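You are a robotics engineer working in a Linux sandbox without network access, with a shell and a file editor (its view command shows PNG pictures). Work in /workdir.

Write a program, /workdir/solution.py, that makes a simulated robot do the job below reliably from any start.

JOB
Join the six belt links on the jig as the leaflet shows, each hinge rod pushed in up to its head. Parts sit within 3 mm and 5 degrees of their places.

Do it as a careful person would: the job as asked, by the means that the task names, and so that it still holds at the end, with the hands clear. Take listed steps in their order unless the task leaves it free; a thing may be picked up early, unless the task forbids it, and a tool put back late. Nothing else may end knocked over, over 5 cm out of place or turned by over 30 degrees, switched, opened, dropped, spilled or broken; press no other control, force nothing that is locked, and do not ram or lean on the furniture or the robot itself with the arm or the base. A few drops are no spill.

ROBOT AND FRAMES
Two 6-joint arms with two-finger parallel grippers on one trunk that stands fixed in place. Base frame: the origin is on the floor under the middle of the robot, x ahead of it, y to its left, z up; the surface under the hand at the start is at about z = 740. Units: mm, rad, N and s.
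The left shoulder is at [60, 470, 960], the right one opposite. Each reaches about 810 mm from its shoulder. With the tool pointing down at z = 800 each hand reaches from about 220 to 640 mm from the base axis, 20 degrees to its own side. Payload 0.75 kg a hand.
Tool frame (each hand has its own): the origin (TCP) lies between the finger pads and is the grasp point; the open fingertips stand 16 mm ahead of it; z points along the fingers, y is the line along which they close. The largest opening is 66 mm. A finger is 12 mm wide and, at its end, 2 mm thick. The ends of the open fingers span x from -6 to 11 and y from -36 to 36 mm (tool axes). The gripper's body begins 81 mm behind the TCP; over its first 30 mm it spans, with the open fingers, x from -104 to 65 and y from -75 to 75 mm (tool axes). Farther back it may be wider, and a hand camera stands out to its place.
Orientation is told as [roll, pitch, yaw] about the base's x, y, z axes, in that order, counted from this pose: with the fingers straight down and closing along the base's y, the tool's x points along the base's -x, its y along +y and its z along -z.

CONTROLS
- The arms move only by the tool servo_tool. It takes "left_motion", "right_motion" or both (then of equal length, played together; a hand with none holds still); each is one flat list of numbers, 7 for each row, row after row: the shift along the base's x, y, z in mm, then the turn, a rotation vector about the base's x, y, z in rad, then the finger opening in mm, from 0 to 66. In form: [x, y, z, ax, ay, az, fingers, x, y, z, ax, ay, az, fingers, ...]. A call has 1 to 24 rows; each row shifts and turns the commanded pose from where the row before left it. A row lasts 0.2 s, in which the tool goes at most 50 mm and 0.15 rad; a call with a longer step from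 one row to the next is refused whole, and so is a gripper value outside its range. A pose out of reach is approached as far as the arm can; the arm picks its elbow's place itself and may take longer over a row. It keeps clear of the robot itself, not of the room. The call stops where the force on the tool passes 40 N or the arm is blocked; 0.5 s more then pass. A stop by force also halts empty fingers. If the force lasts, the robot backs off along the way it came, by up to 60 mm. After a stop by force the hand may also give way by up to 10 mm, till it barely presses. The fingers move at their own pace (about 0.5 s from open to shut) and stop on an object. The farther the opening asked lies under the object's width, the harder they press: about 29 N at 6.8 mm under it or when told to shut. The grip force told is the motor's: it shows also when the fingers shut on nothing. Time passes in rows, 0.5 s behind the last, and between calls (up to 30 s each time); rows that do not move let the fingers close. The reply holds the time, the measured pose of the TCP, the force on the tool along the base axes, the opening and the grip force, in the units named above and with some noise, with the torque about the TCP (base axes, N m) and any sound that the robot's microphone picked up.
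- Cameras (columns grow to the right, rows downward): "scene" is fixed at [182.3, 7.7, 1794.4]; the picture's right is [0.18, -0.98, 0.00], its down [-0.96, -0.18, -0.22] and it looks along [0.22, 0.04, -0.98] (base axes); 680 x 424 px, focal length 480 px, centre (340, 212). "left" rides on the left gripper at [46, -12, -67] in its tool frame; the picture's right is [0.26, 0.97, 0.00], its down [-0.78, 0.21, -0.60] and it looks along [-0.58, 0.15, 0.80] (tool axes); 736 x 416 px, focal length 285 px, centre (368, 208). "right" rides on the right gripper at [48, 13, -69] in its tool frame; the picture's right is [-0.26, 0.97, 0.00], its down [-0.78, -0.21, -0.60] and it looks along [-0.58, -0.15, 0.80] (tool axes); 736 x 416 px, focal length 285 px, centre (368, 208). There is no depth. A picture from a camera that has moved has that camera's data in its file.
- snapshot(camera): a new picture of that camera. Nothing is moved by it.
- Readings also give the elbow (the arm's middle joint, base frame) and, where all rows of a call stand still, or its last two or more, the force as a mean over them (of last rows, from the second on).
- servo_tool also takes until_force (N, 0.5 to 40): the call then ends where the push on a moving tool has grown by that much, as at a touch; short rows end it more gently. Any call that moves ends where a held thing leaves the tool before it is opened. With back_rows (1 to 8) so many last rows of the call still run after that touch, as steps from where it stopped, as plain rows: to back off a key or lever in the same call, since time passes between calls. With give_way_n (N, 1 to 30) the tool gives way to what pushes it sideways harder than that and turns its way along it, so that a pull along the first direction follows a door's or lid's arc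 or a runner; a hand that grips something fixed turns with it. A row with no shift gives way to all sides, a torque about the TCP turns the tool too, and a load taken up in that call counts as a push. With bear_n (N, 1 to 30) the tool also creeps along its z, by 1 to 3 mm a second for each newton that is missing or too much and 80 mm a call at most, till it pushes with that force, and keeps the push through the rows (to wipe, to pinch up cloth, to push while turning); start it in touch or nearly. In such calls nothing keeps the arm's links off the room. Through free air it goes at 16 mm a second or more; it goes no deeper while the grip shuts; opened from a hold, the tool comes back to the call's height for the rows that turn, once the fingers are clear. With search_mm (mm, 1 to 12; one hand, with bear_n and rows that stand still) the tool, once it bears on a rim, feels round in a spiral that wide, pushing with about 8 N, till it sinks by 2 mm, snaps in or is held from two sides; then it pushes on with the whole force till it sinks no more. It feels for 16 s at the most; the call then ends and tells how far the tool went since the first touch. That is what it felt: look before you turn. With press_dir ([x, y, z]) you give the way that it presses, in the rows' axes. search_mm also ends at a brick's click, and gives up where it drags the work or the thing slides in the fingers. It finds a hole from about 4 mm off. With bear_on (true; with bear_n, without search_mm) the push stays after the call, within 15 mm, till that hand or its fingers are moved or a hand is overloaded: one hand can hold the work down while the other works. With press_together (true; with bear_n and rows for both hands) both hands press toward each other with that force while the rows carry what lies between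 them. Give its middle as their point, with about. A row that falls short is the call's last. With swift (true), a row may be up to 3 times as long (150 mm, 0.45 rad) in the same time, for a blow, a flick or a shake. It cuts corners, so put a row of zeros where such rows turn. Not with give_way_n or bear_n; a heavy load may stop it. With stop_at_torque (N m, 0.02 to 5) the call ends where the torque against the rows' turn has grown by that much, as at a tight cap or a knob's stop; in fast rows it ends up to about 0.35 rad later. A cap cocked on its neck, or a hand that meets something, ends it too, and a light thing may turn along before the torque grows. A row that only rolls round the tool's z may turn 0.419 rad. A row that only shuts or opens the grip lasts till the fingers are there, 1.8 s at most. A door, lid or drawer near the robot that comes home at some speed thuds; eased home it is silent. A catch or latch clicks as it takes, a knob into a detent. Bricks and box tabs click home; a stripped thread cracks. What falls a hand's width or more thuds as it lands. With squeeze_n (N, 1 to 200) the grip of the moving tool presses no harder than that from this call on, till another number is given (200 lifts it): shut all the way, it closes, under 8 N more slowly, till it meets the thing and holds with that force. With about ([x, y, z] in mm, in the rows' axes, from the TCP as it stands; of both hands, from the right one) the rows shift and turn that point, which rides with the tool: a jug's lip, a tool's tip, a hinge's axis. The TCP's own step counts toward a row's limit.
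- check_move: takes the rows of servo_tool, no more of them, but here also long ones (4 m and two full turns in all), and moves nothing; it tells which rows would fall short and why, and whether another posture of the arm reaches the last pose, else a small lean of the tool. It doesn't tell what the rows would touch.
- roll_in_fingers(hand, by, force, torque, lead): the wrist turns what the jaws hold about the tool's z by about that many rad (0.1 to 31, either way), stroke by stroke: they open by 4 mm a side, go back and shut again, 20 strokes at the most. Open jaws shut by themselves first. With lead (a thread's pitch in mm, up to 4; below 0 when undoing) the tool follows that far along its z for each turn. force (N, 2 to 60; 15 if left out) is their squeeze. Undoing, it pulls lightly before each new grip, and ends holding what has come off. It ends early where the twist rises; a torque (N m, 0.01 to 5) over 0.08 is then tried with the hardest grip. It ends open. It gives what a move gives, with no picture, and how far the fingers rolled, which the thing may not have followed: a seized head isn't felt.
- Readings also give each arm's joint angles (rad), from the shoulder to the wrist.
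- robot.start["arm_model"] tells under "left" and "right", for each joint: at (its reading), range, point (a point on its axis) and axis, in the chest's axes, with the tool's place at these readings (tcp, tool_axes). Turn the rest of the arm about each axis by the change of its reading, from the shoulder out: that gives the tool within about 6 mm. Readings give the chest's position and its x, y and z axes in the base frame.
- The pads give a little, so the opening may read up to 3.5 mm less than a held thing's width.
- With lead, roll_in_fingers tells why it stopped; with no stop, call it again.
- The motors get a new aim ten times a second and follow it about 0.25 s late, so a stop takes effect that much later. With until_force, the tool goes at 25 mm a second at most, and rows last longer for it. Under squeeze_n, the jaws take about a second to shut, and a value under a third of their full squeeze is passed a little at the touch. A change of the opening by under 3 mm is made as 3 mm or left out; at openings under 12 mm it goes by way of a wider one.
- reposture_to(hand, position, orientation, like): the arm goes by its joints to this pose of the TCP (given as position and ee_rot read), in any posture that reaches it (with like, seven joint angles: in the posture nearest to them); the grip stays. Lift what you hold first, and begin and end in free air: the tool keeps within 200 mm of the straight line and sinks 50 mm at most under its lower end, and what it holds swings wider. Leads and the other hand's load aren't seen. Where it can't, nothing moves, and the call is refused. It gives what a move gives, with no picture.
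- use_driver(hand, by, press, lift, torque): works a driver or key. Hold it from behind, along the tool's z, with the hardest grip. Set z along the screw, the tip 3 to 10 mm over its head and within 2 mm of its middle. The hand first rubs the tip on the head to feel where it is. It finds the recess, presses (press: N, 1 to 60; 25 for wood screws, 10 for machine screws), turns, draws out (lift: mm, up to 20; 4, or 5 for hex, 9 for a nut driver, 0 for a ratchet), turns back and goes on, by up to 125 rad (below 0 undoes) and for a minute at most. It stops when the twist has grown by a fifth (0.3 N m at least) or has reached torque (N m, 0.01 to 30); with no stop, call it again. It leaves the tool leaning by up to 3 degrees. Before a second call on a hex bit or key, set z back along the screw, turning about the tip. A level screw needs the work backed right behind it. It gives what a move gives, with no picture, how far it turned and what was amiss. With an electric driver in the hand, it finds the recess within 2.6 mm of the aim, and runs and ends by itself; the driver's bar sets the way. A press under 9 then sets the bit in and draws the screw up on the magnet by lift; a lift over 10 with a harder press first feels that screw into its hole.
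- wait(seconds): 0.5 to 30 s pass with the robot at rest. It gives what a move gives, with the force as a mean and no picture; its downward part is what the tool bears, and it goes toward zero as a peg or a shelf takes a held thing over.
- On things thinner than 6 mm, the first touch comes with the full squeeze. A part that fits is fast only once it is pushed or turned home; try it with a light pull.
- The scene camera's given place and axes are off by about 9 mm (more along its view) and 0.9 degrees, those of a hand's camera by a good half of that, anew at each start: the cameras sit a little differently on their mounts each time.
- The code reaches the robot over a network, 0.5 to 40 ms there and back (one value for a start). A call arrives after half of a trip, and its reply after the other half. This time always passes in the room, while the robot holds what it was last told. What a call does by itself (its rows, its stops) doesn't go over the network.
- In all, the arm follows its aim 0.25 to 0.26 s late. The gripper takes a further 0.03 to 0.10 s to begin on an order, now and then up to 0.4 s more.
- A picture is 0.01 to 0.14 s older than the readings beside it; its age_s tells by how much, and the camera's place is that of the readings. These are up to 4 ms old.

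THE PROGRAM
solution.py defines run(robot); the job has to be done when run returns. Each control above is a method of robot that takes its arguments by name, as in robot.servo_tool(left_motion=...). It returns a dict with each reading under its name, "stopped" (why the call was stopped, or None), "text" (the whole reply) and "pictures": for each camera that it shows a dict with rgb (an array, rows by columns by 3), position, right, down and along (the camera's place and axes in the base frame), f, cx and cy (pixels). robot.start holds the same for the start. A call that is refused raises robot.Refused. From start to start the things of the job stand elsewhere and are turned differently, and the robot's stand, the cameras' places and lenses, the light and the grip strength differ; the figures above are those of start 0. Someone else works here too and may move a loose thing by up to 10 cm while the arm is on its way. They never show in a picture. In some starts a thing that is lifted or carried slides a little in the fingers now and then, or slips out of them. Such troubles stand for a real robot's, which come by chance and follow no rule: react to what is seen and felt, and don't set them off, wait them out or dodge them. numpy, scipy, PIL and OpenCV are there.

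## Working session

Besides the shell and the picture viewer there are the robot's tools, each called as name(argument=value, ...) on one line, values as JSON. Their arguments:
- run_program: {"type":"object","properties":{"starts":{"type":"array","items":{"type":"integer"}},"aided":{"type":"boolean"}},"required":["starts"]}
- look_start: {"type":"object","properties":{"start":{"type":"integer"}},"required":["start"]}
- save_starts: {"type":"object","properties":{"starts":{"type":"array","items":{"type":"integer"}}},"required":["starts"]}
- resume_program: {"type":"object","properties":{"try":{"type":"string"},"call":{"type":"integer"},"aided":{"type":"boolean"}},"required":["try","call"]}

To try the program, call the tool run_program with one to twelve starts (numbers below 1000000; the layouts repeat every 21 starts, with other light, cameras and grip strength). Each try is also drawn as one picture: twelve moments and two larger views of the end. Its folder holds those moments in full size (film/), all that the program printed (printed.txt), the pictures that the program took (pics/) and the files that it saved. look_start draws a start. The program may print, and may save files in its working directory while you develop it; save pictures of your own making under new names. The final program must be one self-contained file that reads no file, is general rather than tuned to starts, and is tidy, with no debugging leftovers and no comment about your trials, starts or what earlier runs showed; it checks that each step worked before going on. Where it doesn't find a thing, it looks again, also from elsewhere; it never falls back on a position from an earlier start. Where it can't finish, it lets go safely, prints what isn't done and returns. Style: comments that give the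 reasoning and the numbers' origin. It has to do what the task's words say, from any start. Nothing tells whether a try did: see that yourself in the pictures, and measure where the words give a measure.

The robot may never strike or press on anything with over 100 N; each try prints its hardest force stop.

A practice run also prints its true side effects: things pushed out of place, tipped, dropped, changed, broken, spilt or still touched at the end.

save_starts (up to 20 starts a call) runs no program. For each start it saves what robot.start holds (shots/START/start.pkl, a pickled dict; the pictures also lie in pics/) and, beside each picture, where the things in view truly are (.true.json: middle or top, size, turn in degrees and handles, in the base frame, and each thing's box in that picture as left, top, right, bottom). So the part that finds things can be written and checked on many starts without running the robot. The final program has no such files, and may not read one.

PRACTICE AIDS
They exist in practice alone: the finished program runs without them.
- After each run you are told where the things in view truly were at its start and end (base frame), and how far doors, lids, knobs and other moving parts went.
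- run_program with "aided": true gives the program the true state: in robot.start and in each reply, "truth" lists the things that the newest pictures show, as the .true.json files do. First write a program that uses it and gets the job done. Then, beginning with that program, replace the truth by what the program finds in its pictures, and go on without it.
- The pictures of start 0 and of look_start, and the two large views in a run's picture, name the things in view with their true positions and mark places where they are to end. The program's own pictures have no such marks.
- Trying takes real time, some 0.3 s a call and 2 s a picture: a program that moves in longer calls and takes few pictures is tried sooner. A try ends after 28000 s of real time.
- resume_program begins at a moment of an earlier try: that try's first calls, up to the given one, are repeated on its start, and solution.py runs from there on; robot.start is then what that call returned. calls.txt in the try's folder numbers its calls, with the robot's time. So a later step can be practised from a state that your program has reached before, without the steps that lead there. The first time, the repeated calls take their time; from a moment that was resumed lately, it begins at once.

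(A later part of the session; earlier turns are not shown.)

```bash
cd /workdir; cat src/30_view.py src/40_scene.py
```

```text
# ---------------------------------------------------------------- pictures

# A grid over all of the table that the arms can reach.
CELL = 2.0
PLAN = np.dstack(np.meshgrid(np.arange(100, 950, CELL), np.arange(-800, 800, CELL), indexing="ij"))


class View:
    """A picture, the place of its camera, and what is known to stand in the way."""

    def __init__(self, picture, camera=None, screens=()):
        self.rgb = picture["rgb"].astype(np.float32)
        self.f = picture["f"]
        self.centre = np.array([picture["cx"], picture["cy"]]) - 0.5    # pixel middles
        self.size = np.array(self.rgb.shape[1::-1])
        self.camera = told_camera(picture) if camera is None else camera
        self.screens = list(screens)
        self.smooth = cv2.GaussianBlur(self.rgb, (0, 0), 0.6)
        # Most of a picture is even, so the median slope is the grain; an edge has to top it.
        slope = np.linalg.norm(self.smooth[:, 2:] - self.smooth[:, :-2], axis=2)
        self.faint = max(3.0, 1.2 * float(np.median(slope)))
        self.cache = {}

    def follow(self, motion):
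        """Moves the camera, with what rides along with it, to where it has turned out to be."""
        self.camera = motion @ self.camera
        self.screens = [part if isinstance(part, Thing) else (part[0], motion @ part[1])
                        for part in self.screens]

    def project(self, points):
        """Pixels and depths of points in the world."""
        local = apply(inv(self.camera), points)
        depth = local[..., 2]
        return self.centre + self.f * local[..., :2] / np.maximum(depth, 1)[..., None], depth

    def ground(self, pixel, z):
        """Where the ray of a pixel meets the height z."""
        ray = self.camera[:3, :3] @ np.r_[(np.asarray(pixel) - self.centre) / self.f, 1]
        return self.camera[:3, 3] + ray * (z - self.camera[2, 3]) / ray[2]

    def inside(self, points, border=3):
        uv, depth = self.project(points)
        return (depth > 15) & ((uv > border) & (uv < self.size - 1 - border)).all(-1)

    def clear(self, points, others=()):
        """Which points are in the picture with nothing in front of them."""
        seen = self.inside(points)
        for shape, T in self.screens + list(others):
            back = inv(T)
            seen[seen] = ~shape.hides(apply(back, self.camera[:3, 3]), apply(back, points[seen]))
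        return seen

    def outline(self, parts):
        """The edge points of these (shape, pose) pairs that show, and their tangents."""
        points, tangents = [], []
        for shape, T in parts:
            p, t = shape.outline(apply(inv(T), self.camera[:3, 3]))
            points.append(apply(T, p))
            tangents.append(t @ T[:3, :3].T)
        points, tangents = np.concatenate(points), np.concatenate(tangents)
        seen = self.clear(points, parts)
        return points[seen], tangents[seen]

    def normals(self, points, tangents):
        along = self.project(points + 0.1 * tangents)[0] - self.project(points)[0]
        along /= np.linalg.norm(along, axis=1)[:, None] + 1e-9
        return np.c_[-along[:, 1], along[:, 0]]

    def paint(self, colour):
        """From 0 to 1, how much each pixel looks like this colour of plastic."""
        if colour not in self.cache:
            r, g, b = np.log(cv2.GaussianBlur(self.rgb, (0, 0), 0.8) + 8).transpose(2, 0, 1)
            lit = np.maximum(r, np.maximum(g, b)) > np.log(36)
            # Colour ratios are taken against the table's, which fills most of any picture, so
            # that the camera's colour cast drops out.
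            bright = g > np.percentile(g, 55)
            red, blue = r - g - np.median((r - g)[bright]), b - g - np.median((b - g)[bright])
            # Measured (red, blue): blue links (-0.1, 0.7), yellow (0.1, -0.6), rods (0.4, -0.3),
            # wood (0.15, -0.25), and white plastic, steel and paper (-0.05, 0.1).
            light = (g - np.median(g[bright]) + 0.45) / 0.2
            level = np.minimum.reduce({
                "blue": [(blue - 0.35) / 0.2],
                "yellow": [(-blue - 0.33) / 0.15, (0.28 - red) / 0.08],
                "orange": [(red - 0.24) / 0.12],
                "wood": [(red - 0.04) / 0.05, (blue + 0.5) / 0.1],
                "white": [(blue - 0.03) / 0.04, (0.33 - blue) / 0.1, light],
                "table": [(0.07 - np.hypot(red, blue)) / 0.02, light]}[colour])
            self.cache[colour] = (np.clip(level, 0, 1) * lit).astype(np.float32)
        return self.cache[colour]

    def from_above(self, image, z):
        """An image of this view laid out on the grid PLAN at the height z."""
        uv = self.project(np.dstack([PLAN, np.full(PLAN.shape[:2], z)]))[0].astype(np.float32)
        return cv2.remap(image, uv[..., 0], uv[..., 1], cv2.INTER_LINEAR)

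    def lure(self, blur, colour):
        """For each of 8 directions, how much of an edge (and of the colour) is near a pixel."""
        if "edges" not in self.cache:
            gx, gy = (cv2.Sobel(self.smooth, -1, *d) / 4 for d in ((1, 0), (0, 1)))
            xx, xy, yy = (gx * gx).sum(2), (gx * gy).sum(2), (gy * gy).sum(2)
            power = np.sqrt(xx + yy)
            level = power ** 2 / (power ** 2 + (3 * self.faint) ** 2)
            double = np.arctan2(2 * xy, xx - yy)
            maps = np.array([level * np.maximum(np.cos(double - k * np.pi / 4), 0) ** 3
                             for k in range(8)], np.float32)
            self.cache["edges"] = maps - 0.5 * maps.mean(0)     # clutter is no edge
        if (blur, colour) not in self.cache:
            # Blurring thins a line out; the gain gives it back its height.
            maps = np.array([cv2.GaussianBlur(m, (0, 0), blur) for m in self.cache["edges"]])
            maps = np.tanh(maps * (0.6 + 0.6 * blur))
            if colour:
                maps += 0.5 * cv2.GaussianBlur(self.paint(colour), (0, 0), blur)
            self.cache[blur, colour] = maps
        return self.cache[blur, colour]

    def nearest_edges(self, uv, normals, reach):
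        """Distance along each normal to the likeliest edge, and that edge's strength."""
        s = np.arange(-reach - 1, reach + 1.01, 0.5)
        profile = 0
        for k in (-1, 0, 1):
            start = uv + k * normals[:, ::-1] * (1, -1)
            at = (start[:, None] + s[:, None] * normals[:, None]).astype(np.float32)
            profile = profile + cv2.remap(self.smooth, at[..., 0], at[..., 1], cv2.INTER_LINEAR,
                                          borderMode=cv2.BORDER_REPLICATE) / 3
        slope, s = np.linalg.norm(profile[:, 2:] - profile[:, :-2], axis=2), s[1:-1]
        middle = slope[:, 1:-1]
        peaks = (middle >= slope[:, 2:]) & (middle > slope[:, :-2])
        merit = peaks * np.sqrt(middle) * np.exp(-0.5 * (s[1:-1] / (0.6 * reach)) ** 2)
        rows, best = np.arange(len(uv)), merit.argmax(1) + 1
        a, b, c = (slope[rows, best + k] for k in (-1, 0, 1))
        found = merit.max(1) > 0
        fine = np.where(found, 0.25 * (a - c) / np.minimum(a - 2 * b + c, -1e-6), 0)
        return s[best] + fine, b * found


def told_camera(picture):
    axes = np.array([picture["right"], picture["down"], picture["along"]], float).T
    return pose(picture["position"], Rotation.from_matrix(axes).as_matrix())


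class Fit:
    """Moves a rigid group of parts till its edges lie on those of one or more pictures.

    The group is expected where parts puts it, give or take sigma (mm and rad, along and
    about the axes of the pose pivot). Afterwards move is the motion found, score the share of
    its edge points that met an edge, count their number, and spread the remaining doubt.
    """

    def __init__(self, views, parts, pivot, sigma, search=0):
        self.views, self.parts, self.pivot = views, parts, pivot
        self.sigma = np.array(sigma, float)
        self.move, self.score, self.count = np.eye(4), 0.0, 0
        self.spread = np.diag(self.sigma ** 2)
        seen = self.outlines(np.zeros(6))
        if sum(len(p) for p, _ in seen) < 12:
            return
        starts = [np.zeros(6)] + (self.search(seen[0], search) if search else [])
        tried = [self.refine(x, seen, (6, 4, 3, 2) if k == 0 else (3, 3, 2))
                 for k, x in enumerate(starts)]
        x = max(tried, key=lambda t: t[1] - 0.004 * norm(t[0] / self.sigma) ** 2)[0]
        seen = self.outlines(x)
        self.count = sum(len(p) for p, _ in seen)
        if self.count >= 12:
            x, self.score, self.spread = self.refine(x, seen, (2, 2, 1.5))
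            self.move = self.motion(x)

    def motion(self, x):
        return self.pivot @ twist(x) @ inv(self.pivot)

    def outlines(self, x):
        """What shows of the group when moved by x, given in its expected place."""
        M = self.motion(x)
        seen = [view.outline([(s, M @ T) for s, T in self.parts]) for view in self.views]
        return [(apply(inv(M), p), t @ M[:3, :3]) for p, t in seen]

    def slopes(self, view, points, x):
        """Pixels of the points, and how they change with each element of x."""
        uv = view.project(apply(self.motion(x), points))[0]
        steps = np.diag([1e-2] * 3 + [1e-4] * 3)
        return uv, np.stack([(view.project(apply(self.motion(x + d), points))[0] - uv) / d.sum()
                             for d in steps], axis=2)

    def refine(self, x, seen, reaches):
        prior = np.diag(self.sigma ** -2.0)
        for reach in reaches:
            rows, gaps, strengths, plays = [], [], [], []
            M = self.motion(x)
            for view, (points, tangents) in zip(self.views, seen):
                if len(points):
                    uv, J = self.slopes(view, points, x)
                    normals = view.normals(apply(M, points), tangents @ M[:3, :3].T)
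                    gap, strength = view.nearest_edges(uv, normals, reach)
                    rows.append(np.einsum("ni,nij->nj", normals, J))
                    gaps.append(gap)
                    strengths.append(strength / view.faint)
                    # An edge is found to 0.6 pixels, and the shapes are right to 0.2 mm.
                    plays.append(np.hypot(0.6, 0.2 * view.f / view.project(apply(M, points))[1]))
            J, gap, strength, play = map(np.concatenate, (rows, gaps, strengths, plays))
            trust = np.clip((strength - 0.5) / 3, 0, 1)
            dx = np.zeros(6)
            for _ in range(5):      # least squares that give way to outliers
                weight = trust / (1 + ((gap - J @ dx) / (0.25 * reach)) ** 2)
                normal = (J.T * weight) @ J + prior
                dx = np.linalg.solve(normal, (J.T * weight) @ gap - prior @ x)
            x = x + dx
        met = np.clip(strength / 2, 0, 1) * np.exp(-0.5 * ((gap - J @ dx) / play) ** 2)
        return x, float(met.mean()), np.linalg.inv(normal)

    def search(self, seen, rounds):
        """Starts for refine: random poses, bred on ever sharper maps of the first picture."""
        view, rng = self.views[0], np.random.default_rng(0)
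        if len(seen[0]) < 12:
            return []
        some = rng.permutation(len(seen[0]))[:220]
        points, tangents = seen[0][some], seen[1][some]
        normals = view.normals(points, tangents)
        turn = np.round(np.arctan2(normals[:, 1], normals[:, 0]) * 8 / np.pi).astype(int) % 8
        J = np.einsum("ni,nij->nj", normals, self.slopes(view, points, np.zeros(6))[1])
        local = apply(inv(self.pivot), points).astype(np.float32)
        to_camera = inv(view.camera) @ self.pivot
        colours = {shape.colour for shape, _ in self.parts}
        colour = colours.pop() if len(colours) == 1 else None

        def merit(X, blur):
            R = to_camera[:3, :3] @ Rotation.from_rotvec(X[:, 3:]).as_matrix()
            c = R.astype(np.float32) @ local.T
            c += apply(to_camera, X[:, :3]).astype(np.float32)[:, :, None]
            scale = np.float32(view.f) / np.maximum(c[:, 2], 1)
            u, v = ((c[:, k] * scale + np.float32(view.centre[k] + 0.5)).astype(np.int32)
                    for k in (0, 1))
            within = (u >= 0) & (u < view.size[0]) & (v >= 0) & (v < view.size[1])
            hits = view.lure(blur, colour)[turn, v * within, u * within]
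            return (np.where(within, hits, 0.15).mean(1)
                    - 0.004 * ((X / self.sigma) ** 2).sum(1))

        starts = []
        for _ in range(rounds):
            X = rng.normal(size=(2000, 6)) * self.sigma
            for blur in (5.0, 5.0, 2.5, 2.5, 2.5, 1.2, 1.2):
                best = X[np.argsort(-merit(X, blur))[:50]]
                # Offspring differ by about the blur in the picture, whichever way they move.
                spread = np.linalg.inv(J.T @ J / len(J) * 4 / blur ** 2
                                       + np.diag(4 / self.sigma ** 2))
                noise = rng.normal(size=(750, 6)) @ np.linalg.cholesky(spread).T
                X = np.r_[best, np.repeat(best, 15, 0) + noise]
            starts.append(X[np.argmax(merit(X, 1.2))])
        return starts


# ---------------------------------------------------------------- the table from above

# Outlines as rectangles (x, y, half sizes), for a first rough search.
LINK_PRINT = [(0, 0, 17, 42)] + [(s * 24, s * y, 8, 6) for s in (-1, 1) for y in (-35, -7, 21)]
ROD_PRINT = [(0, -41.5, 5.5, 9), (0, 8, 2.75, 41)]


def matches(plan, rectangles, directions, count, apart, border=8, unknown=None):
    """Best places (score, x, y, direction) of an outline in a map: filled, and empty around."""
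    half = int((max(np.hypot(abs(x) + a, abs(y) + b) for x, y, a, b in rectangles) + border) / CELL)
    cells = np.dstack(np.mgrid[-half:half + 1, -half:half + 1]) * CELL
    if unknown is not None:
        plan = np.where(unknown, 0.3, plan).astype(np.float32)
    scores = []
    for direction in directions:
        local = cells @ rot("z", direction - np.pi / 2)[:2, :2]
        outside = np.min([(np.abs(local - r[:2]) - r[2:]).max(2) for r in rectangles], axis=0)
        core = np.clip(0.5 - outside / CELL, 0, 1)
        rim = (outside > CELL / 2) & (outside < border)
        scores.append(cv2.filter2D(plan, -1, core / core.sum() - rim / rim.sum()))
    best, which, found = np.max(scores, axis=0), np.argmax(scores, axis=0), []
    for _ in range(count):
        at = np.unravel_index(best.argmax(), best.shape)
        found.append((best[at], *PLAN[at], directions[which[at]]))
        best[np.linalg.norm(PLAN - PLAN[at], axis=2) < apart] = -1
    return found


def settle(view, shape, T, sigma=(4, 4, 1e-3, 1e-6, 1e-6, 0.08), search=0):
    """A level part's pose, made exact on the picture's edges, and the fit."""
    fit = Fit([view], [(shape, T)], T, sigma, search)
    return fit.move @ T, fit


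def covered(view, parts):
    """The picture's pixels that these parts fill, a little widened."""
    mask = np.zeros(view.rgb.shape[:2], np.uint8)
    for shape, T in parts:
        uv = view.project(apply(T, shape.edges[:, 0]))[0]
        cv2.fillConvexPoly(mask, cv2.convexHull(uv.round().astype(np.int32)), 1)
    return cv2.dilate(mask, np.ones((3, 3)))


def find_jig(view):
    """The jig's front faces the robot, so only turns of up to 30 degrees are tried."""
    plan = view.from_above(view.paint("white"), JIG_Z)
    rough = matches(plan, [(0, 0, 164, 39)], np.radians(np.arange(-30, 31, 3)), 3, 100)
    fits = [settle(view, JIG, flat(x, y, JIG_Z, a), (6, 6, 1e-3, 1e-6, 1e-6, 0.03), 1)
            for score, x, y, a in rough if score > 0.3]
    T, fit = max(fits, key=lambda f: f[1].score, default=(None, None))
    return T if fit and fit.score > 0.4 else None


def find_leaflet(view, jig):
    """Its lower edge is where a long band of paper begins behind the jig."""
    paper = np.maximum(view.paint("white"), view.paint("blue")) * (1 - covered(view, [(JIG, jig)]))
    plan = view.from_above(paper.astype(np.float32), TABLE)
    plan[PLAN[..., 0] < jig[0, 3]] = 0
    best = (0.4, None)
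    cells = np.dstack(np.mgrid[-130:131, -130:131]) * CELL
    for direction in np.radians(np.arange(-30, 31, 3)):
        x, y = np.moveaxis(cells @ rot("z", direction - np.pi / 2)[:2, :2], 2, 0)
        core = (np.abs(x) < 210) & (y > 0) & (y < 24)
        front = (np.abs(x) < 210) & (y < 0) & (y > -24)
        ends = (np.abs(x) > 216) & (np.abs(x) < 250) & (y > 0) & (y < 24)
        score = cv2.filter2D(plan, -1, core / core.sum() - front / front.sum()
                             - 0.3 * ends / ends.sum())
        if score.max() > best[0]:
            at = np.unravel_index(score.argmax(), score.shape)
            best = (score[at], flat(*PLAN[at], TABLE, direction))
    return best[1]


def find_table(view, jig):
    """For each cell of PLAN, how far it lies inside the table's edges."""
    bare = (view.from_above(view.paint("table"), TABLE) > 0.5).astype(np.uint8)
    labels = cv2.connectedComponents(cv2.morphologyEx(bare, cv2.MORPH_OPEN, np.ones((7, 7))))[1]
    around = labels[(np.linalg.norm(PLAN - jig[:2, 3], axis=2) < 220) & (labels > 0)]
    top = np.zeros_like(bare)
    if len(around):
        cells = cv2.findNonZero((labels == np.bincount(around).argmax()).astype(np.uint8))
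        cv2.fillConvexPoly(top, cv2.convexHull(cells), 1)
    return cv2.distanceTransform(np.pad(top, 1), cv2.DIST_L2, 5)[1:-1, 1:-1] * CELL


def find_rest(view):
    """The wooden rest, or None."""
    plan = view.from_above(view.paint("wood"), TABLE + 15)
    score, x, y, a = matches(plan, [(0, 0, 100, 40)], np.radians(np.arange(0, 180, 6)), 1, 0, 20)[0]
    return flat(x, y, TABLE, a) if score > 0.35 else None


def find_links(view, colour, known):
    """Links of one colour that stand on the table, the likeliest first."""
    z = TABLE + 11
    rough = matches(view.from_above(view.paint(colour), z), LINK_PRINT,
                    np.radians(np.arange(0, 180, 7.5)), 7, 55, unknown=view.from_above(known, z))
    fits = [settle(view, LINKS[colour], flat(x, y, TABLE, a)) + (score,)
            for score, x, y, a in rough if score > 0.3]
    # Real links score 0.6 to 0.9 on their edges, streaks on the floor under 0.4.
    fits.sort(key=lambda f: -f[1].score - f[2])
    return [T for T, fit, _ in fits if fit.score > 0.47]


def find_rods(view, z, known):
    """Rods that lie level at this height."""
    plan = view.from_above(view.paint("orange"), z)
    rough = matches(plan, ROD_PRINT, np.radians(np.arange(0, 360, 4)), 14, 12,
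                    unknown=view.from_above(known, z))
    # A blurred rod matches nearly as well end for end; in doubt its head is toward the robot.
    rough.sort(key=lambda m: -m[0] - 0.02 * np.cos(m[3]))
    rods = []
    for score, x, y, a in rough:
        again = any((np.abs(apply(inv(T), (x, y, z))[:2] - (0, 32)) < (12, 70)).all() for T in rods)
        if score > 0.45 and not again:
            T = flat(x, y, z, a) @ pose((0, (HEAD - SHAFT) / 2, 0))
            T, fit = settle(view, ROD, T, (2, 4, 1e-3, 1e-6, 1e-6, 0.04))
            if fit.score > 0.45:
                rods.append(T)
    return rods
```

```bash
cd /workdir; cat src/50_arm.py src/60_room.py
```

```text
# ---------------------------------------------------------------- arms

# Lengths and joint ranges as robot.start["arm_model"] gives them. The joints are counted as
# waist, shoulder, elbow, forearm roll, wrist bend, wrist roll. The wrist is kept bent by
# 0.2 rad at least: when it is straight, its two roll joints swing wildly.
UPPER, KINK, FOREARM, HAND = np.hypot(300, 60), np.arctan2(60, 300), 300.0, 199.7
LOWEST = np.array([-3.05, -1.81, 0.04, -3.05, 0.2, -3.05])
HIGHEST = np.array([3.05, 1.22, 3.10, 3.05, 2.19, 3.05])
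STRETCH = UPPER + FOREARM - 2.5         # the wrist's farthest, with the elbow still a bit bent
DOWN = np.diag([-1.0, 1.0, -1.0])       # the tool's axes at roll, pitch and yaw 0
OPEN = 66.0
# By how much a moving joint trails its aim for friction: three quarters of what was measured,
# so that making up for it never overshoots.
FRICTION = np.array([0.003, 0.011, 0.005, 0.004, 0.004, 0.004])


def leaning(direction, lean):
    """Tool axes that close across a direction, with the wrist leaning back from it."""
    return rot("z", direction) @ rot("y", -lean) @ DOWN


def facing(T):
    """The direction across which a tool closes, as leaning() takes it."""
    return heading(T) - np.pi / 2


def forward(shoulder, q):
    """The poses of the forearm (at the elbow) and of the tool for these joint angles."""
    upper = rot("z", q[0]) @ rot("y", q[1] + KINK)
    fore = pose(shoulder + UPPER * upper[:, 2], rot("z", q[0]) @ rot("y", q[1] + q[2]))
    wrist = pose((0, 0, FOREARM), rot("z", q[3]) @ rot("y", q[4]) @ rot("z", q[5]))
    return fore, fore @ wrist @ pose((0, 0, HAND))


def inverse(shoulder, T):
    """Joint angles, elbow up, and the wrist's distance, for one tool pose or an array of them."""
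    w = T[..., :3, 3] - HAND * T[..., :3, 2] - shoulder
    distance = np.linalg.norm(w, axis=-1)
    cosine = (distance ** 2 - UPPER ** 2 - FOREARM ** 2) / (2 * UPPER * FOREARM)
    bend = np.arccos(np.clip(cosine, -1, 1))
    waist = np.arctan2(w[..., 1], w[..., 0])
    tilt = (np.arctan2(np.hypot(w[..., 0], w[..., 1]), w[..., 2])
            - np.arctan2(FOREARM * np.sin(bend), UPPER + FOREARM * np.cos(bend)))
    fore = Rotation.from_euler("ZY", np.c_[np.ravel(waist), np.ravel(tilt + bend)]).inv()
    M = fore.as_matrix().reshape(np.shape(waist) + (3, 3)) @ T[..., :3, :3]
    return np.stack([waist, tilt - KINK, bend + KINK, np.arctan2(M[..., 1, 2], M[..., 0, 2]),
                     np.arccos(np.clip(M[..., 2, 2], -1, 1)),
                     np.arctan2(M[..., 2, 1], -M[..., 2, 0])], axis=-1), distance


class Arm:
    """One arm, moved by the true poses of its tool, in the frame of the scene camera's map.

    The true pose differs from the readings by an offset in each joint and by the map's shift;
    both are learnt from pictures of the jig. What that leaves over at the latest picture is
    kept as a local correction.
    """

    def __init__(self, robot, hand):
        self.robot, self.hand = robot, hand
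        self.side = 1 if hand == "left" else -1
        self.shoulder = (np.array(robot.start["chest position"])
                         + robot.start["arm_model"][hand]["point"][1])
        self.offsets, self.shift, self.local = np.zeros(6), np.zeros(3), np.zeros(6)
        self.sightings = []
        self.take(robot.start)
        self.aim, self.width = self.read, OPEN      # as last told
        self.goal = self.angles                     # where the joints are meant to be
        self.way = np.zeros(6)                      # -1 to 1: how each joint moved last
        self.lag = np.zeros(6)                      # how far the aim must lead, beyond friction
        self.mount = None                           # the camera, in the tool's frame
        self.load = None                            # the held Thing, posed in the tool's frame

    def take(self, reply):
        turn = Rotation.from_euler("xyz", reply[self.hand + "_ee_rot"]).as_matrix()
        self.read = pose(reply[self.hand + "_position"], turn @ DOWN)
        self.angles = inverse(self.shoulder, self.read)[0]
        self.opening = reply[self.hand + "_width"]
        self.force = np.array(reply[self.hand + "_wrist_force"])

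    def true_pose(self, angles):
        T = shifted(forward(self.shoulder, angles + self.offsets)[1], self.shift)
        return nudged(T, self.local)

    @property
    def tool(self):
        return self.true_pose(self.angles)

    def solve(self, T):
        """Motor angles and the wrist's distance for true tool poses."""
        T = np.array(T)
        T[..., :3, 3] -= self.shift + self.local[:3]
        T[..., :3, :3] = Rotation.from_rotvec(-self.local[3:]).as_matrix() @ T[..., :3, :3]
        q, distance = inverse(self.shoulder, T)
        return q - self.offsets, distance

    def strain(self, T, spare=1.0):
        """How awkward poses are: 0 if easy, infinite if too near the end of the arm's range."""
        q, distance = self.solve(T)
        within = ((q > LOWEST + 0.1 * spare) & (q < HIGHEST - 0.1 * spare)).all(-1)
        cost = np.maximum(distance - 560, 0) / 20 + 5 * np.maximum(0.5 - q[..., 4], 0)
        return np.where(within & (distance < STRETCH - 6 * spare), cost, np.inf)

    def raised(self, T, by):
        """The pose so much higher, and drawn in if the arm would be too short for that."""
        if by <= 0:
            return T
        T = shifted(T, by * UP)
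        q, distance = self.solve(T)
        return shifted(T, -max(distance - STRETCH + 6, 0) * rot("z", q[0])[:, 0])

    def correct(self, true):
        """Takes the tool to be at this pose now."""
        self.local = np.zeros(6)
        self.local = step(self.tool, true)

    def learn(self, true):
        """Fits the joint offsets and the map's shift to all poses seen at the jig so far."""
        if all(np.abs(self.angles - q).max() > 0.08 for q, _ in self.sightings):
            self.sightings.append((self.angles, true))
        # Expected sizes of the nine unknowns, and of what they leave unexplained (mm, rad).
        sizes = np.array([0.012, 0.012, 0.012, 0.035, 0.035, 0.035, 25, 25, 8])
        noise = np.array([1.5, 1.5, 1.5, 0.007, 0.007, 0.007])

        def misfit(x):
            misses = [step(shifted(forward(self.shoulder, q + x[:6])[1], x[6:]), T) / noise
                      for q, T in self.sightings]
            return np.concatenate(misses + [x / sizes])

        x = least_squares(misfit, np.r_[self.offsets, self.shift], x_scale=sizes).x
        self.offsets, self.shift = x[:6], x[6:]
        self.correct(true)

    def move(self, path, pace=30.0, width=None, **options):
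        """Goes through true poses at so many mm a row; returns why it stopped, or None."""
        self.width = self.width if width is None else width
        rows, last = [], self.true_pose(self.goal)
        for T in path:
            way = step(last, T)
            for point in between(last, T, int(max(norm(way[:3]) / pace, norm(way[3:]) / 0.11)) + 1):
                if np.isinf(self.strain(point, spare=0)):
                    raise Mishap(f"the {self.hand} arm can't reach")
                rows.append(self.solve(point)[0])
            last = T
        return self.play(rows, **options)

    def play(self, goals, **options):
        rows = []
        for q in goals:
            self.way = np.clip(self.way + (q - self.goal) / 0.002, -1, 1)
            aim = q + self.lag + FRICTION * self.way
            aim[2] = max(aim[2], KINK + 0.1)        # the elbow is never told to lock straight
            aim = forward(self.shoulder, np.clip(aim, LOWEST - (0, 0, 0, 0, 0.1, 0), HIGHEST))[1]
            way = step(self.aim, aim)
            count = int(max(norm(way[:3]) / 49, norm(way[3:]) / 0.148)) + 1     # a row's limits
            rows += [[*(way / count), self.width]] * count
            self.aim, self.goal = aim, q
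        for k in range(0, len(rows), 24):
            motion = {self.hand + "_motion": np.ravel(rows[k:k + 24]).tolist()}
            reply = self.robot.servo_tool(**motion, **options)
            self.take(reply)
            stopped = reply["stopped"] or ("out of reach" in reply["text"] and "out of reach")
            if stopped:
                # The rows left undone aren't told, so the aim is taken to be at the hand.
                self.aim, self.goal = self.read, self.angles
                self.way, self.lag = np.zeros(6), np.zeros(6)
                return stopped
        return None

    def go(self, path, pace=30.0, width=None):
        """A move that is meant to touch nothing."""
        stopped = self.move(path, pace, width)
        if stopped:
            raise Mishap(f"the {self.hand} arm stopped: {stopped}")

    def pause(self, seconds=0.5):
        self.take(self.robot.wait(seconds=seconds))

    def grip(self, width, rows=5):
        """Opens or shuts the fingers, which may be up to 1 s in starting and travelling."""
        self.width = width
        self.play([self.goal] * rows)

    def holds(self, thickness):
        """The pads give, so the opening may read 3.5 mm under the width of what is held."""
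        return max(thickness - 3.5, 2) < self.opening < thickness + 1.5

    def allow_for_lag(self, share=1.0):
        self.lag += share * np.clip(self.goal - self.angles, -0.04, 0.04)

    def miss(self, T, point=(0, 0, 0)):
        """From where a point of the tool is to where it would be at the pose T."""
        return apply(T, point) - apply(self.tool, point)

    def creep(self, T, tolerance=3.0, stride=12.0):
        """Goes to T in short moves, each of which makes up for the miss of the one before."""
        start = self.true_pose(self.goal)
        stages = between(start, T, int(norm(step(start, T)[:3]) / stride) + 1)
        for k, stage in enumerate(stages + [T] * 3):
            if k >= len(stages) and norm(self.miss(T)) < tolerance:
                break
            self.allow_for_lag(0.7 if k else 0)
            self.go([stage], pace=8)

    def approach(self, T, way, tolerance, point=FINGER_TIP, run=24.0, tries=8):
        """Comes to T along a direction, and again, till a point of the tool is near that line.

        The joints stick, so small corrections at the goal do nothing or too much; but the
        same run-up ends at the same place within a millimetre, and so does what follows it.
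        """
        for _ in range(tries):
            self.go([shifted(T, -run * way)] * 2 + between(shifted(T, -run * way), T, 6), pace=12)
            miss = self.miss(T, point)
            along, turn = miss @ way, step(self.tool, T)[3:]
            if norm(miss - along * way) < tolerance and abs(along) < 2.5 and norm(turn) < 0.02:
                return True
            self.allow_for_lag(1.0 if norm(miss) > 3 else 0.6)
        return False
# ---------------------------------------------------------------- what stands where

SLOTS = [pose(((k - 2.5) * PITCH, 0, 0)) for k in range(6)]                     # on the jig
HINGES = [pose(((k - 2) * PITCH, -HALF_WIDTH + 0.5, HINGE_Z)) for k in range(5)]    # rods, home
FOREARM_SKIN = np.array([(x, y, z) for x in (-30, 30) for y in (-30, 30) for z in range(0, 331, 30)])


class Room:
    """The arms, what is known of the things on the table, and ways between them."""

    def __init__(self, robot):
        self.robot = robot
        self.arms = [Arm(robot, hand) for hand in HANDS]
        self.jig = self.table = None
        self.leaflet, self.rest = [], []
        self.links, self.rods = [], []          # still loose
        self.belt, self.hinged = [], {}         # links on the jig, and rods in them by hinge
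        self.closed = set()                     # hinges whose rod was seen to be home

    def other(self, arm):
        return self.arms[arm is self.arms[0]]

    def things(self, *without):
        everything = ([self.jig] + self.leaflet + self.rest + self.links + self.rods + self.belt
                      + list(self.hinged.values()))
        return [t for t in everything if t is not None and t not in without]

    def forget(self, thing):
        self.links, self.rods = ([t for t in ts if t is not thing] for ts in (self.links, self.rods))

    def hand_parts(self, arm):
        load = [(arm.load.shape, arm.tool @ arm.load.T)] if arm.load else []
        return [(GRIPPER, arm.tool)] + fingers(arm.tool, arm.opening) + load

    def room_for(self, arm, T, width, things, load=None):
        """The clearance of a gripper at T, of its forearm and of what it holds."""
        fore = shifted(forward(arm.shoulder, arm.solve(T)[0] + arm.offsets)[0], arm.shift)
        body = np.r_[apply(T, BODY_SKIN), apply(fore, FOREARM_SKIN)]
        tips = apply(T, finger_skin(width))
        if tips[:, 2].min() < TABLE:        # short of that, the fingers may graze the table
            return 0.0
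        held = apply(T @ load.T, load.shape.skin) if load else np.zeros((0, 3))
        return min(body[:, 2].min() - TABLE, clearance(np.r_[body, tips, held], things))

    def inland(self, point):
        """How far a point lies inside the table's edges."""
        cell = np.clip((point[:2] - PLAN[0, 0]) / CELL, 0, np.array(self.table.shape) - 1)
        return self.table[tuple(cell.astype(int))]

    # ------------------------------------------------------------ travelling

    def arc(self, arm, A, B, pull):
        """Poses from A to B that swing the wrist about the shoulder, drawn in on the way."""
        ends = []
        for T in (A, B):
            w = T[:3, 3] - HAND * T[:3, 2] - arm.shoulder - arm.shift
            waist = np.arctan2(w[1], w[0])
            ends.append([waist, np.hypot(w[0], w[1]), T[2, 3], wrap(facing(T) - waist)])
        a, b = np.array(ends)
        tilts = [pose(R=rot("z", -facing(T)) @ T[:3, :3]) for T in (A, B)]
        length = max(abs(b[0] - a[0]) * 700, abs(b[1] - a[1]) + 2 * pull, abs(b[2] - a[2]),
                     abs(b[3] + b[0] - a[3] - a[0]) * 200, norm(step(*tilts)) * 200)
        count, path = int(length / 24) + 1, []
        for k, tilt in enumerate(between(*tilts, count), 1):
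            waist, radius, z, turn = a + (b - a) * k / count
            radius -= pull * np.sqrt(abs(np.sin(np.pi * k / count)))
            R = rot("z", waist + turn) @ tilt[:3, :3]
            p = arm.shoulder + arm.shift + radius * rot("z", waist)[:, 0] + HAND * R[:, 2]
            path.append(pose((p[0], p[1], z), R))
        return path

    def route(self, arm, goal, width):
        """The lowest free way to goal, as a rise and a path; a thing that slips falls little."""
        start = arm.tool
        things = self.things() + self.hand_parts(self.other(arm))
        ends = [self.room_for(arm, T, width, things, arm.load) for T in (start, goal)]
        for margin in (18, 8, 3):
            for rise, pull in sorted(itertools.product((0, 20, 40, 70, 110, 160), (0, 40, 90, 150)),
                                     key=lambda c: c[0] + 0.5 * c[1]):
                z = min(start[2, 3], goal[2, 3]) + rise
                A, B = (arm.raised(T, z - T[2, 3]) for T in (start, goal))
                path = self.arc(arm, A, B, pull) + between(B, goal, int(rise / 24) + 1)
                if np.isinf(arm.strain([A] + path, spare=0.2)).any():
                    continue
                if np.abs(np.diff(arm.solve([A] + path)[0], axis=0)).max() > 0.6:
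                    continue        # a roll joint would have to go round the other way
                if arm.load and min(self.inland((T @ arm.load.T)[:3, 3]) for T in path) < min(
                        60, *(self.inland((T @ arm.load.T)[:3, 3]) - 10 for T in (start, goal))):
                    continue        # what slips must not fall off the table
                # Near its ends the way can't be freer than they are.
                if all(self.room_for(arm, T, width, things, arm.load) >= min(
                        [margin] + [room - 1 + norm(step(T, end)[:3]) / 5
                                    for room, end in zip(ends, (start, goal))]) for T in path):
                    return A, path
        return None

    def travel(self, arm, goal, width=None):
        """Takes a hand through free air; an empty one may stand upright on the way."""
        width = arm.width if width is None else width
        for via in (False, True):
            if via and not arm.load:
                self.stand_up(arm)
            route = self.route(arm, goal, max(width, arm.width))
            if route:
                # Rising leaves the soft joints at their lowest, so what is learnt of their lag
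                # here keeps the hand at or over its way.
                if route[0][2, 3] > arm.tool[2, 3] + 1:
                    arm.go([route[0]])
                    arm.allow_for_lag()
                return arm.go(route[1], width=width)
        raise Mishap(f"the {arm.hand} hand finds no free way")

    def stand_up(self, arm):
        """Brings a hand upright and high over the table, at an easy reach."""
        here = arm.angles[0]
        goal = pose(arm.shoulder + arm.shift + (*(380 * rot("z", here)[:2, 0]), 0), leaning(here, 0))
        route = self.route(arm, goal, arm.width)
        if route:
            arm.go([route[0]] + route[1])

    def park(self, arm):
        """Takes a hand to the side, out of the scene camera's view of the table."""
        direction = arm.side * 1.2
        goal = pose(arm.shoulder + arm.shift + (100, arm.side * 270, 40), leaning(direction, 0))
        if norm(arm.miss(goal)) > 60:
            self.travel(arm, goal)

    # ------------------------------------------------------------ looking

    def picture(self, camera):
        return self.robot.snapshot(camera=camera)["pictures"][camera]

    def view(self, arm, *without):
        """A new picture from a hand, with all known things but these as screens."""
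        arm.pause()
        screens = (fingers(arm.tool, arm.opening) + self.things(*without)
                   + [Thing(*part) for part in self.hand_parts(self.other(arm))[:3]])
        return View(self.picture(arm.hand), arm.tool @ arm.mount, screens)

    def calibrate(self, arm):
        """Finds the camera's place on the hand from the fingers, dark against the table."""
        for reach, turn in ((340, 0), (380, -0.5), (420, -0.3), (340, -0.8)):
            R = leaning(arm.side * turn, 0)
            self.travel(arm, pose(arm.shoulder + reach * rot("z", arm.side * turn)[:, 0] + 40 * UP, R))
            arm.pause()
            picture = self.picture(arm.hand)
            view = View(picture, inv(arm.read) @ told_camera(picture))
            # The task's "good half" of 9 mm and 0.9 degrees, most of it along the view.
            fit = Fit([view], fingers(np.eye(4), arm.opening, FINGERS),
                      pose(FINGER_TIP, view.camera[:3, :3]), (3, 3, 8, 0.006, 0.006, 0.006), 3)
            if fit.score > 0.7:
                arm.mount = inv(fit.move) @ view.camera
                return
        raise GiveUp(f"the {arm.hand} camera doesn't show its fingers")

    def sight_jig(self, arm, view=None, doubt=(4, 0.015)):
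        """Sets right where the hand is taken to be, by the jig and the links on it."""
        parts = [self.jig] + self.belt
        view = view or self.view(arm)
        view.screens = [part for part in view.screens if part not in parts]
        for wider in (1, 2.5):
            fit = Fit([view], parts, arm.tool, wider * np.repeat(doubt, 3),
                      search=4 if wider * doubt[0] > 2 else 0)
            if fit.score > 0.55 and fit.count > 40:
                view.follow(inv(fit.move))
                (arm.learn if fit.count > 250 else arm.correct)(inv(fit.move) @ arm.tool)
                return True
        return False

    def get_bearings(self, arm):
        """Looks at the jig from high up and from three sides, which ties the arm to the map."""
        seen = 0
        for turn, lean, height in ((-0.5, 0.3, 170), (0.3, 0.45, 130), (-1.1, 0.5, 110),
                                   (-0.7, 0.2, 220), (0, 0.4, 170), (-0.3, 0.6, 110)):
            direction = heading(self.jig.T) + arm.side * turn
            for aside in range(60, 400, 40):
                goal = pose(apply(self.jig.T, (-arm.side * aside, 0, height))
                            - height * np.tan(lean + 0.3) * rot("z", direction)[:, 0],
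                            leaning(direction, lean))
                if arm.strain(goal, spare=2) < 1.5 and self.room_for(
                        arm, goal, OPEN, self.things()) >= 40:
                    self.travel(arm, goal)
                    seen += self.sight_jig(arm, doubt=(6, 0.025) if seen else (18, 0.035))
                    break
            if seen == 3:
                return
        if not seen:
            raise GiveUp(f"the {arm.hand} camera doesn't find the jig")

    def survey(self):
        """Finds all loose things anew in the scene camera's picture."""
        for arm in self.arms:
            self.park(arm)
        view = View(self.picture("scene"))
        if self.jig is None:
            jig = find_jig(view)
            if jig is None:
                raise Mishap("the jig isn't to be seen")
            self.jig, self.table = Thing(JIG, jig), find_table(view, jig)
        leaflet, rest = find_leaflet(view, self.jig.T), find_rest(view)
        self.leaflet = self.leaflet if leaflet is None else [Thing(LEAFLET, leaflet)]
        self.rest = self.rest if rest is None else [Thing(REST, rest)]
        view.screens = [self.jig] + self.belt
        known = covered(view, [self.jig] + self.leaflet + self.belt + list(self.hinged.values()))
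        self.links = []
        for colour in RIB_TOP:
            wanted = BELT[len(self.belt):].count(colour)
            found = find_links(view, colour, known)[:wanted] if wanted else []
            self.links += [Thing(LINKS[colour], T) for T in found]
        self.rods = []
        for T in find_rods(view, ROD_Z, known):
            middle = apply(T, (0, (SHAFT - HEAD) / 2, 0))
            if not any((np.abs(apply(inv(r.T), middle)[:2]) < (100, 35)).all() for r in self.rest):
                T = lying(*view.ground(view.project(T[:3, 3])[0], TABLE + 5)[:2], heading(T))
            else:
                T = T if not self.rods or self.rods[0].T[:3, 1] @ T[:3, 1] > -0.9 else T @ END_FOR_END
            self.rods.append(Thing(ROD, T))
```

```bash
cd /workdir; cat src/70_plan.py src/75_rodplan.py
```

```text
# ---------------------------------------------------------------- planning a link's moves

HALF_TURN = pose(R=rot("z", np.pi))
LEANS = np.radians([0, 10, 20, 28, 35, 41, 46])     # more would put the camera on the table
HOVER = 55.0                    # from here the hand's camera shows all of a link
OPENING = 22.0                  # fits between a link's knuckles, and between two ribs


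class Hold:
    """How a tool grips a part: its pose in the part's frame, and the width gripped."""

    def __init__(self, tip, direction, lean, thickness, cost, roll=0.0):
        R = leaning(direction, lean)
        # tip is where the fingertips' lower corner goes; their middle is 5 mm from it.
        self.T = pose(np.array(tip) + UP * 5 * np.sin(lean) - R @ FINGER_TIP, R)
        # A tool may come in rolled about its x; the part then tilts to it as the fingers shut.
        self.before = self.T @ pose((0, 0, 11), rot("x", roll)) @ pose((0, 0, -11))
        self.thickness, self.cost = thickness, cost + abs(lean - 0.45)
        self.openings = (OPENING + 6,) if roll else (OPENING, thickness + 8)


def rib_holds(colour):
    """The tips stay 4 mm over the body, or 17 mm under a tall rib's top; the middle is best."""
    z = max(BODY_Z + 4, RIB_TOP[colour] - 17)
    return [Hold((0, along, z), np.pi / 2, lean, 4.4, abs(along - 5) / 30)
            for lean in LEANS for along in (-26, -14, 0, 8, 17, 27)]


RIB_HOLDS = {colour: rib_holds(colour) for colour in RIB_TOP}
# For a far link that lies across the arm; it is only taken to another spot in these ways.
KNUCKLE_HOLDS = [Hold((-27, y, 3), 0, lean, 12.2, 2 + abs(y) / 40)
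                 for lean in LEANS[:-1] for y in (35.4, 7.1, -21.2)]
TILTING_HOLDS = [Hold((0, y, RIB_TOP["white"] - 15), np.pi / 2, 0.1, 4.4, 2 + 4 * abs(roll), roll)
                 for roll in (-0.6, -0.5, -0.35, 0.35, 0.5, 0.6) for y in (-15, 0, 15)]


# By the head, 3 mm behind its shoulder: deep, or with the fingertips 1 mm over the table.
ROD_HOLDS = [Hold((0, -3 - 5 * np.cos(lean), z), np.pi / 2, lean, 2 * HEAD_RADIUS, cost)
             for lean in LEANS[1:-1] for z, cost in ((-5 - 5 * np.sin(lean), 0), (-4.5, 0.5 + lean))]
# Shut fingers behind the head; leaning by over 20 degrees, they touch it with their very tips.
ROD_PUSHES = [Hold((0, -HEAD - 5 * np.cos(lean), -2 - 10 * np.sin(lean)), np.pi / 2, lean, 0, 0)
              for lean in LEANS[2:]]
THREADED = 50.0                 # so far in, a rod lies in four knuckles and holds by itself


def holds_of(link):
    colour = link.shape.colour
    return RIB_HOLDS[colour] + KNUCKLE_HOLDS + (TILTING_HOLDS if colour == "white" else [])


def tightness(room):
    """What it costs to have only so many mm of room; the hand is placed to about 2 mm."""
    return np.inf if room < 3 else max(12 - room, 0) / 3


class Pick:
    """A way to take a part: arm and hold, opening, way in, and the slide before the lift."""

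    def __init__(self, arm, thing, tool, hold, cost):
        self.arm, self.thing, self.tool, self.hold, self.cost = arm, thing, tool, hold, cost
        self.width = self.way = self.slide = None


class Planner:
    """Chooses arms and holds. The arms are short, so many parts go by a free spot first."""

    def __init__(self, room):
        self.room = room
        self.failed = []        # tool poses of picks that went wrong

    def grudge(self, tool):
        return 2 * sum(norm(step(tool, T) / np.repeat((12, 0.1), 3)) < 1 for T in self.failed)

    def rough_picks(self, thing, arms, holds):
        """Picks within reach, the cheapest first, not yet checked for room."""
        picks = []
        turns = [np.eye(4)] if thing.shape is ROD else [np.eye(4), HALF_TURN]
        for arm, turn in itertools.product(arms, turns):
            tools = thing.T @ turn @ np.array([hold.before for hold in holds])
            strains = np.maximum(arm.strain(tools), arm.strain(pose(UP * 25) @ tools))
            picks += [Pick(arm, thing, tool, hold, hold.cost + strain + self.grudge(tool))
                      for tool, hold, strain in zip(tools, holds, strains) if np.isfinite(strain)]
        return sorted(picks, key=lambda pick: pick.cost)

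    def work_out(self, pick, things):
        """Finds a pick's opening, way in and way out; returns what its tightness costs."""
        arm, tool, best = pick.arm, pick.tool, -np.inf
        for width, way in itertools.product(pick.hold.openings, (-UP, tool[:3, 2])):
            if best >= 12 or np.isinf(arm.strain(shifted(tool, -HOVER * way), spare=0.5)):
                continue
            room = np.inf
            for back in (0, 12, 24, 40, HOVER):
                if room >= 3:
                    T = shifted(tool, -back * way)
                    room = min(room, self.room.room_for(arm, T, width, things))
            if room > best + 1:
                best, pick.width, pick.way = room, width, way
        pick.slide = self.way_out(pick, things) if best >= 3 else None
        return np.inf if pick.slide is None else tightness(best) + norm(pick.slide) / 30

    def way_out(self, pick, things):
        """The shortest slide over the table after which the part can be lifted freely."""
        load = Thing(pick.thing.shape, inv(pick.hold.T))

        def room(T):
            return self.room.room_for(pick.arm, T, pick.hold.thickness, things, load)

        start = room(pick.tool)
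        slides = [length * rot("z", heading(self.room.jig.T) + k * np.pi / 4)[:, 0]
                  for length in (10, 20, 32, 46) for k in (0, 4, 1, 3, 5, 7, 2, 6)]
        for slide in [np.zeros(3)] + slides:
            out = shifted(pick.tool, slide + 3 * UP)
            rise = between(out, shifted(out, 60 * UP), 5)
            if (np.isfinite(pick.arm.strain([out] + rise, spare=0.5)).all()
                    and all(room(T) > (8 if slide.any() else 5) for T in rise)
                    and all(room(T) > min(start, 4) - 1 for T in between(pick.tool, out, 3))):
                return slide
        return None

    def picks(self, thing, holds, arms=None, things=None, most=None):
        """Picks that fit and are nearly as good as the best, the cheapest first."""
        things = self.room.things(thing) if things is None else things
        found = []
        for pick in self.rough_picks(thing, arms or self.room.arms, holds):
            if found and pick.cost > min(p.cost for p in found) + 3 or len(found) == most:
                break
            pick.cost += self.work_out(pick, things)
            if np.isfinite(pick.cost):
                found.append(pick)
        return sorted(found, key=lambda pick: pick.cost)

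    def setting(self, arm, tool, things):
        """What it costs to bring the tool straight down to this pose and to open it there."""
        poses = [shifted(tool, UP * up) for up in (0, 20, HOVER)]
        cost = arm.strain(poses).max()
        for T in poses:
            if np.isfinite(cost):
                cost += tightness(self.room.room_for(arm, T, OPENING, things)) / 2
        return cost

    def spots(self, things):
        """Places (x, y) on the table, well inside its edges and clear of all things."""
        grid = (slice(None, None, 12),) * 2
        points = PLAN[grid][self.room.table[grid] > 70]
        points = points[np.linalg.norm(points - self.room.jig.T[:2, 3], axis=1) < 450]
        return [p for p in points
                if clearance(np.array([(*p, TABLE + 10), (*p, TABLE + 40)]), things, 50) > 45]

    def places_for(self, arm):
        """Where a hand can set down what it holds, the easiest first."""
        things, held = self.room.things(), arm.tool @ arm.load.T
        turns = heading(held) + np.array((0, -0.5, 0.5, -1, 1))
        places = [lying(*p, a) if arm.load.shape is ROD else flat(*p, TABLE, a)
                  for p in self.spots(things) for a in turns]
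        costs = [arm.strain(shifted(T @ inv(arm.load.T), 5 * UP)) + norm(step(held, T)[:2]) / 100
                 for T in places]
        found = []
        for k in np.argsort(costs):
            if len(found) < 3 and clearance(apply(places[k], arm.load.shape.skin), things) > 20:
                if self.setting(arm, shifted(places[k] @ inv(arm.load.T), 5 * UP), things) < 4:
                    found.append(places[k])
        return found

    def by_a_spot(self, picks, goal, onward, things, places):
        """The best (cost, pick, place) from which a part can go on to goal in one move.

        onward lists (cost, arm, hold) for that move; places are the poses to choose from.
        """
        thing = picks[0].thing
        turned = np.array([places] if thing.shape is ROD else [places, places @ HALF_TURN])
        picks, onward = ([way for way in ways if apply(places[0] @ hold(way).T, FINGER_SKIN)[
            :, 2].min() > TABLE] for ways, hold in ((picks, lambda p: p.hold), (onward, lambda o: o[2])))
        if not picks or not onward:
            return np.inf, None, None
        there = np.array([pick.cost + pick.arm.strain(places @ pick.hold.T) for pick in picks])
        back = np.array([cost + arm.strain(turned @ hold.T).min(0) for cost, arm, hold in onward])
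        detour = sum(np.linalg.norm(places[:, :2, 3] - T[:2, 3], axis=1) for T in (thing.T, goal))
        least = there.min(0) + back.min(0) + detour / 150
        best = (np.inf, None, None)
        for k in np.argsort(least):
            if least[k] >= best[0] - 0.3:
                break
            free = clearance(apply(places[k], thing.shape.skin), things)
            if free < 15:
                continue
            first, pick = min(((picks[j].cost + self.setting(
                picks[j].arm, places[k] @ picks[j].hold.T, things), picks[j])
                for j in np.argsort(there[:, k])[:3]), key=lambda f: f[0])
            second = min(onward[j][0] + self.setting(onward[j][1], T @ onward[j][2].T, things)
                         for j in np.argsort(back[:, k])[:3] for T in turned[:, k])
            cost = first + second + detour[k] / 150 + max(30 - free, 0) / 15
            best = (cost, pick, places[k]) if cost < best[0] else best
        return best

    def link_move(self, link, slot, direct=True):
        """(cost, pick, place) of the best next move of a link; no place means its slot."""
        things, holds = self.room.things(link), RIB_HOLDS[link.shape.colour]
        seat = self.room.jig.T @ SLOTS[slot]
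        seats = [(hold.cost + self.setting(arm, seat @ hold.T, things), arm, hold)
                 for arm in self.room.arms for hold in holds]
        seats = [s for s in seats if np.isfinite(s[0])]
        picks = self.picks(link, holds_of(link))
        moves = [(pick.cost + cost + norm(step(link.T, seat)[:2]) / 150, pick, None)
                 for pick in picks for cost, arm, hold in seats
                 if direct and arm is pick.arm and hold is pick.hold]
        # A second grasp is worth as much as a tight or a far-stretched first one.
        if picks and seats and min([m[0] for m in moves], default=np.inf) > 6:
            places = np.array([flat(*p, TABLE, a) for p in self.spots(things)
                               for a in np.arange(16) * np.pi / 8])
            cost, pick, place = self.by_a_spot(picks, seat, seats, things, places)
            moves.append((cost + 3, pick, place))
        return min(moves, key=lambda m: m[0], default=(np.inf, None, None))

    def next_link_move(self):
        """(pick, place) of the next move: a link for the next slot, or one that it would box in."""
        room, slot = self.room, len(self.room.belt)
        placed = Thing(LINKS[BELT[slot]], room.jig.T @ SLOTS[slot])
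        moves = [self.link_move(link, slot) for link in room.links if link.shape is placed.shape]
        cost, pick, place = min(moves, key=lambda m: m[0], default=(np.inf, None, None))
        if np.isinf(cost):
            # Perhaps another link is in the way.
            others = [link for link in room.links if any(
                self.picks(wanted, holds_of(wanted), things=room.things(wanted, link), most=1)
                for wanted in room.links if wanted.shape is placed.shape is not link.shape)]
        else:
            others = [link for link in room.links if place is None and link is not pick.thing
                      and self.boxed_in(link, placed, pick.thing)]
        for link in others:
            later = slot + 1 + BELT[slot + 1:].index(link.shape.colour)
            aside = self.link_move(link, later, direct=False)
            if np.isfinite(aside[0]):
                return aside[1:]
        return pick, place

    def boxed_in(self, link, placed, gone):
        if norm(step(link.T, placed.T)[:2]) > 220:
            return False
        holds, things = holds_of(link), self.room.things(link, gone)
        now, then = (min([p.cost for p in self.picks(link, holds, things=t, most=6)], default=np.inf)
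                     for t in (things, things + [placed]))
        return then > now + 1.5

    # ------------------------------------------------------------ rods

    def runs(self, hinge, holds, backs, width):
        """(cost, arm, hold, home) of ways to move along a hinge, from and to so far out.

        A rod is round, so the tool may be rolled about it, toward its own shoulder.
        """
        things, found = self.room.things(self.room.hinged.get(hinge)), []
        for arm, hold, roll in itertools.product(self.room.arms, holds, (0, 0.25, 0.5, 0.7)):
            home = self.room.jig.T @ HINGES[hinge] @ pose(R=rot("y", -arm.side * roll))
            poses = [home @ pose((0, -back, 0)) @ hold.T for back in backs]
            cost = hold.cost + 1.5 * roll + arm.strain(poses).max()
            if np.isfinite(cost):
                cost += tightness(min(self.room.room_for(arm, T, width, things) for T in poses))
                found.append((cost, arm, hold, home))
        return sorted((f for f in found if np.isfinite(f[0])), key=lambda f: f[0])

    def next_rod_move(self, hinge):
        """(pick, home, place) of the next move; a rod goes to a place if it needs the other arm."""
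        room = self.room
        runs = self.runs(hinge, ROD_HOLDS, (SHAFT + 35, SHAFT - THREADED), OPENING)
        picks = [pick for rod in room.rods for pick in self.picks(rod, ROD_HOLDS)]
        moves = [(pick.cost + cost, pick, home, None) for pick in picks
                 for cost, arm, hold, home in runs if arm is pick.arm and hold is pick.hold]
        if picks and runs and min([m[0] for m in moves], default=np.inf) > 4:
            rod = min(picks, key=lambda pick: pick.cost).thing
            things = room.things(rod)
            places = np.array([lying(*p, heading(room.jig.T) + a) @ pose((0, -30, 0))
                               for p in self.spots(things) for a in np.arange(-3, 4) * 0.4])
            cost, pick, place = self.by_a_spot([p for p in picks if p.thing is rod], runs[0][3],
                                               [run[:3] for run in runs], things, places)
            moves.append((cost + 1, pick, None, place))
        return min(moves, key=lambda m: m[0], default=(0, None, None, None))[1:]

    def lookouts(self, arm, target, busy):
        """Poses from which a hand's camera sees a point past the parts busy, the best first."""
        found, things = [], self.room.things() + busy
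        for turn, lean, distance in itertools.product((0.6, 0.9, 1.2, 1.5), (0.3, 0.5, 0.7),
                                                      (160, 190, 220, 260, 300)):
            R = leaning(heading(self.room.jig.T) - arm.side * turn, lean)
            # 0.38 rad off the tool's z, the camera looks just under its own fingertips.
            eye = target - distance * R @ rot("y", -0.38)[:, 2]
            T = pose(eye - R @ arm.mount[:3, 3], R)
            cost = arm.strain(T, spare=1.5) / 2 + abs(turn - 1.1) + abs(lean - 0.6) + distance / 60
            hidden = any(shape.hides(apply(inv(P), eye), apply(inv(P), [target]))[0]
                         for shape, P in things)
            if np.isfinite(cost) and not hidden and self.room.room_for(arm, T, OPEN, things) > 30:
                found.append((cost, T))
        return [T for _, T in sorted(found, key=lambda f: f[0])]
```

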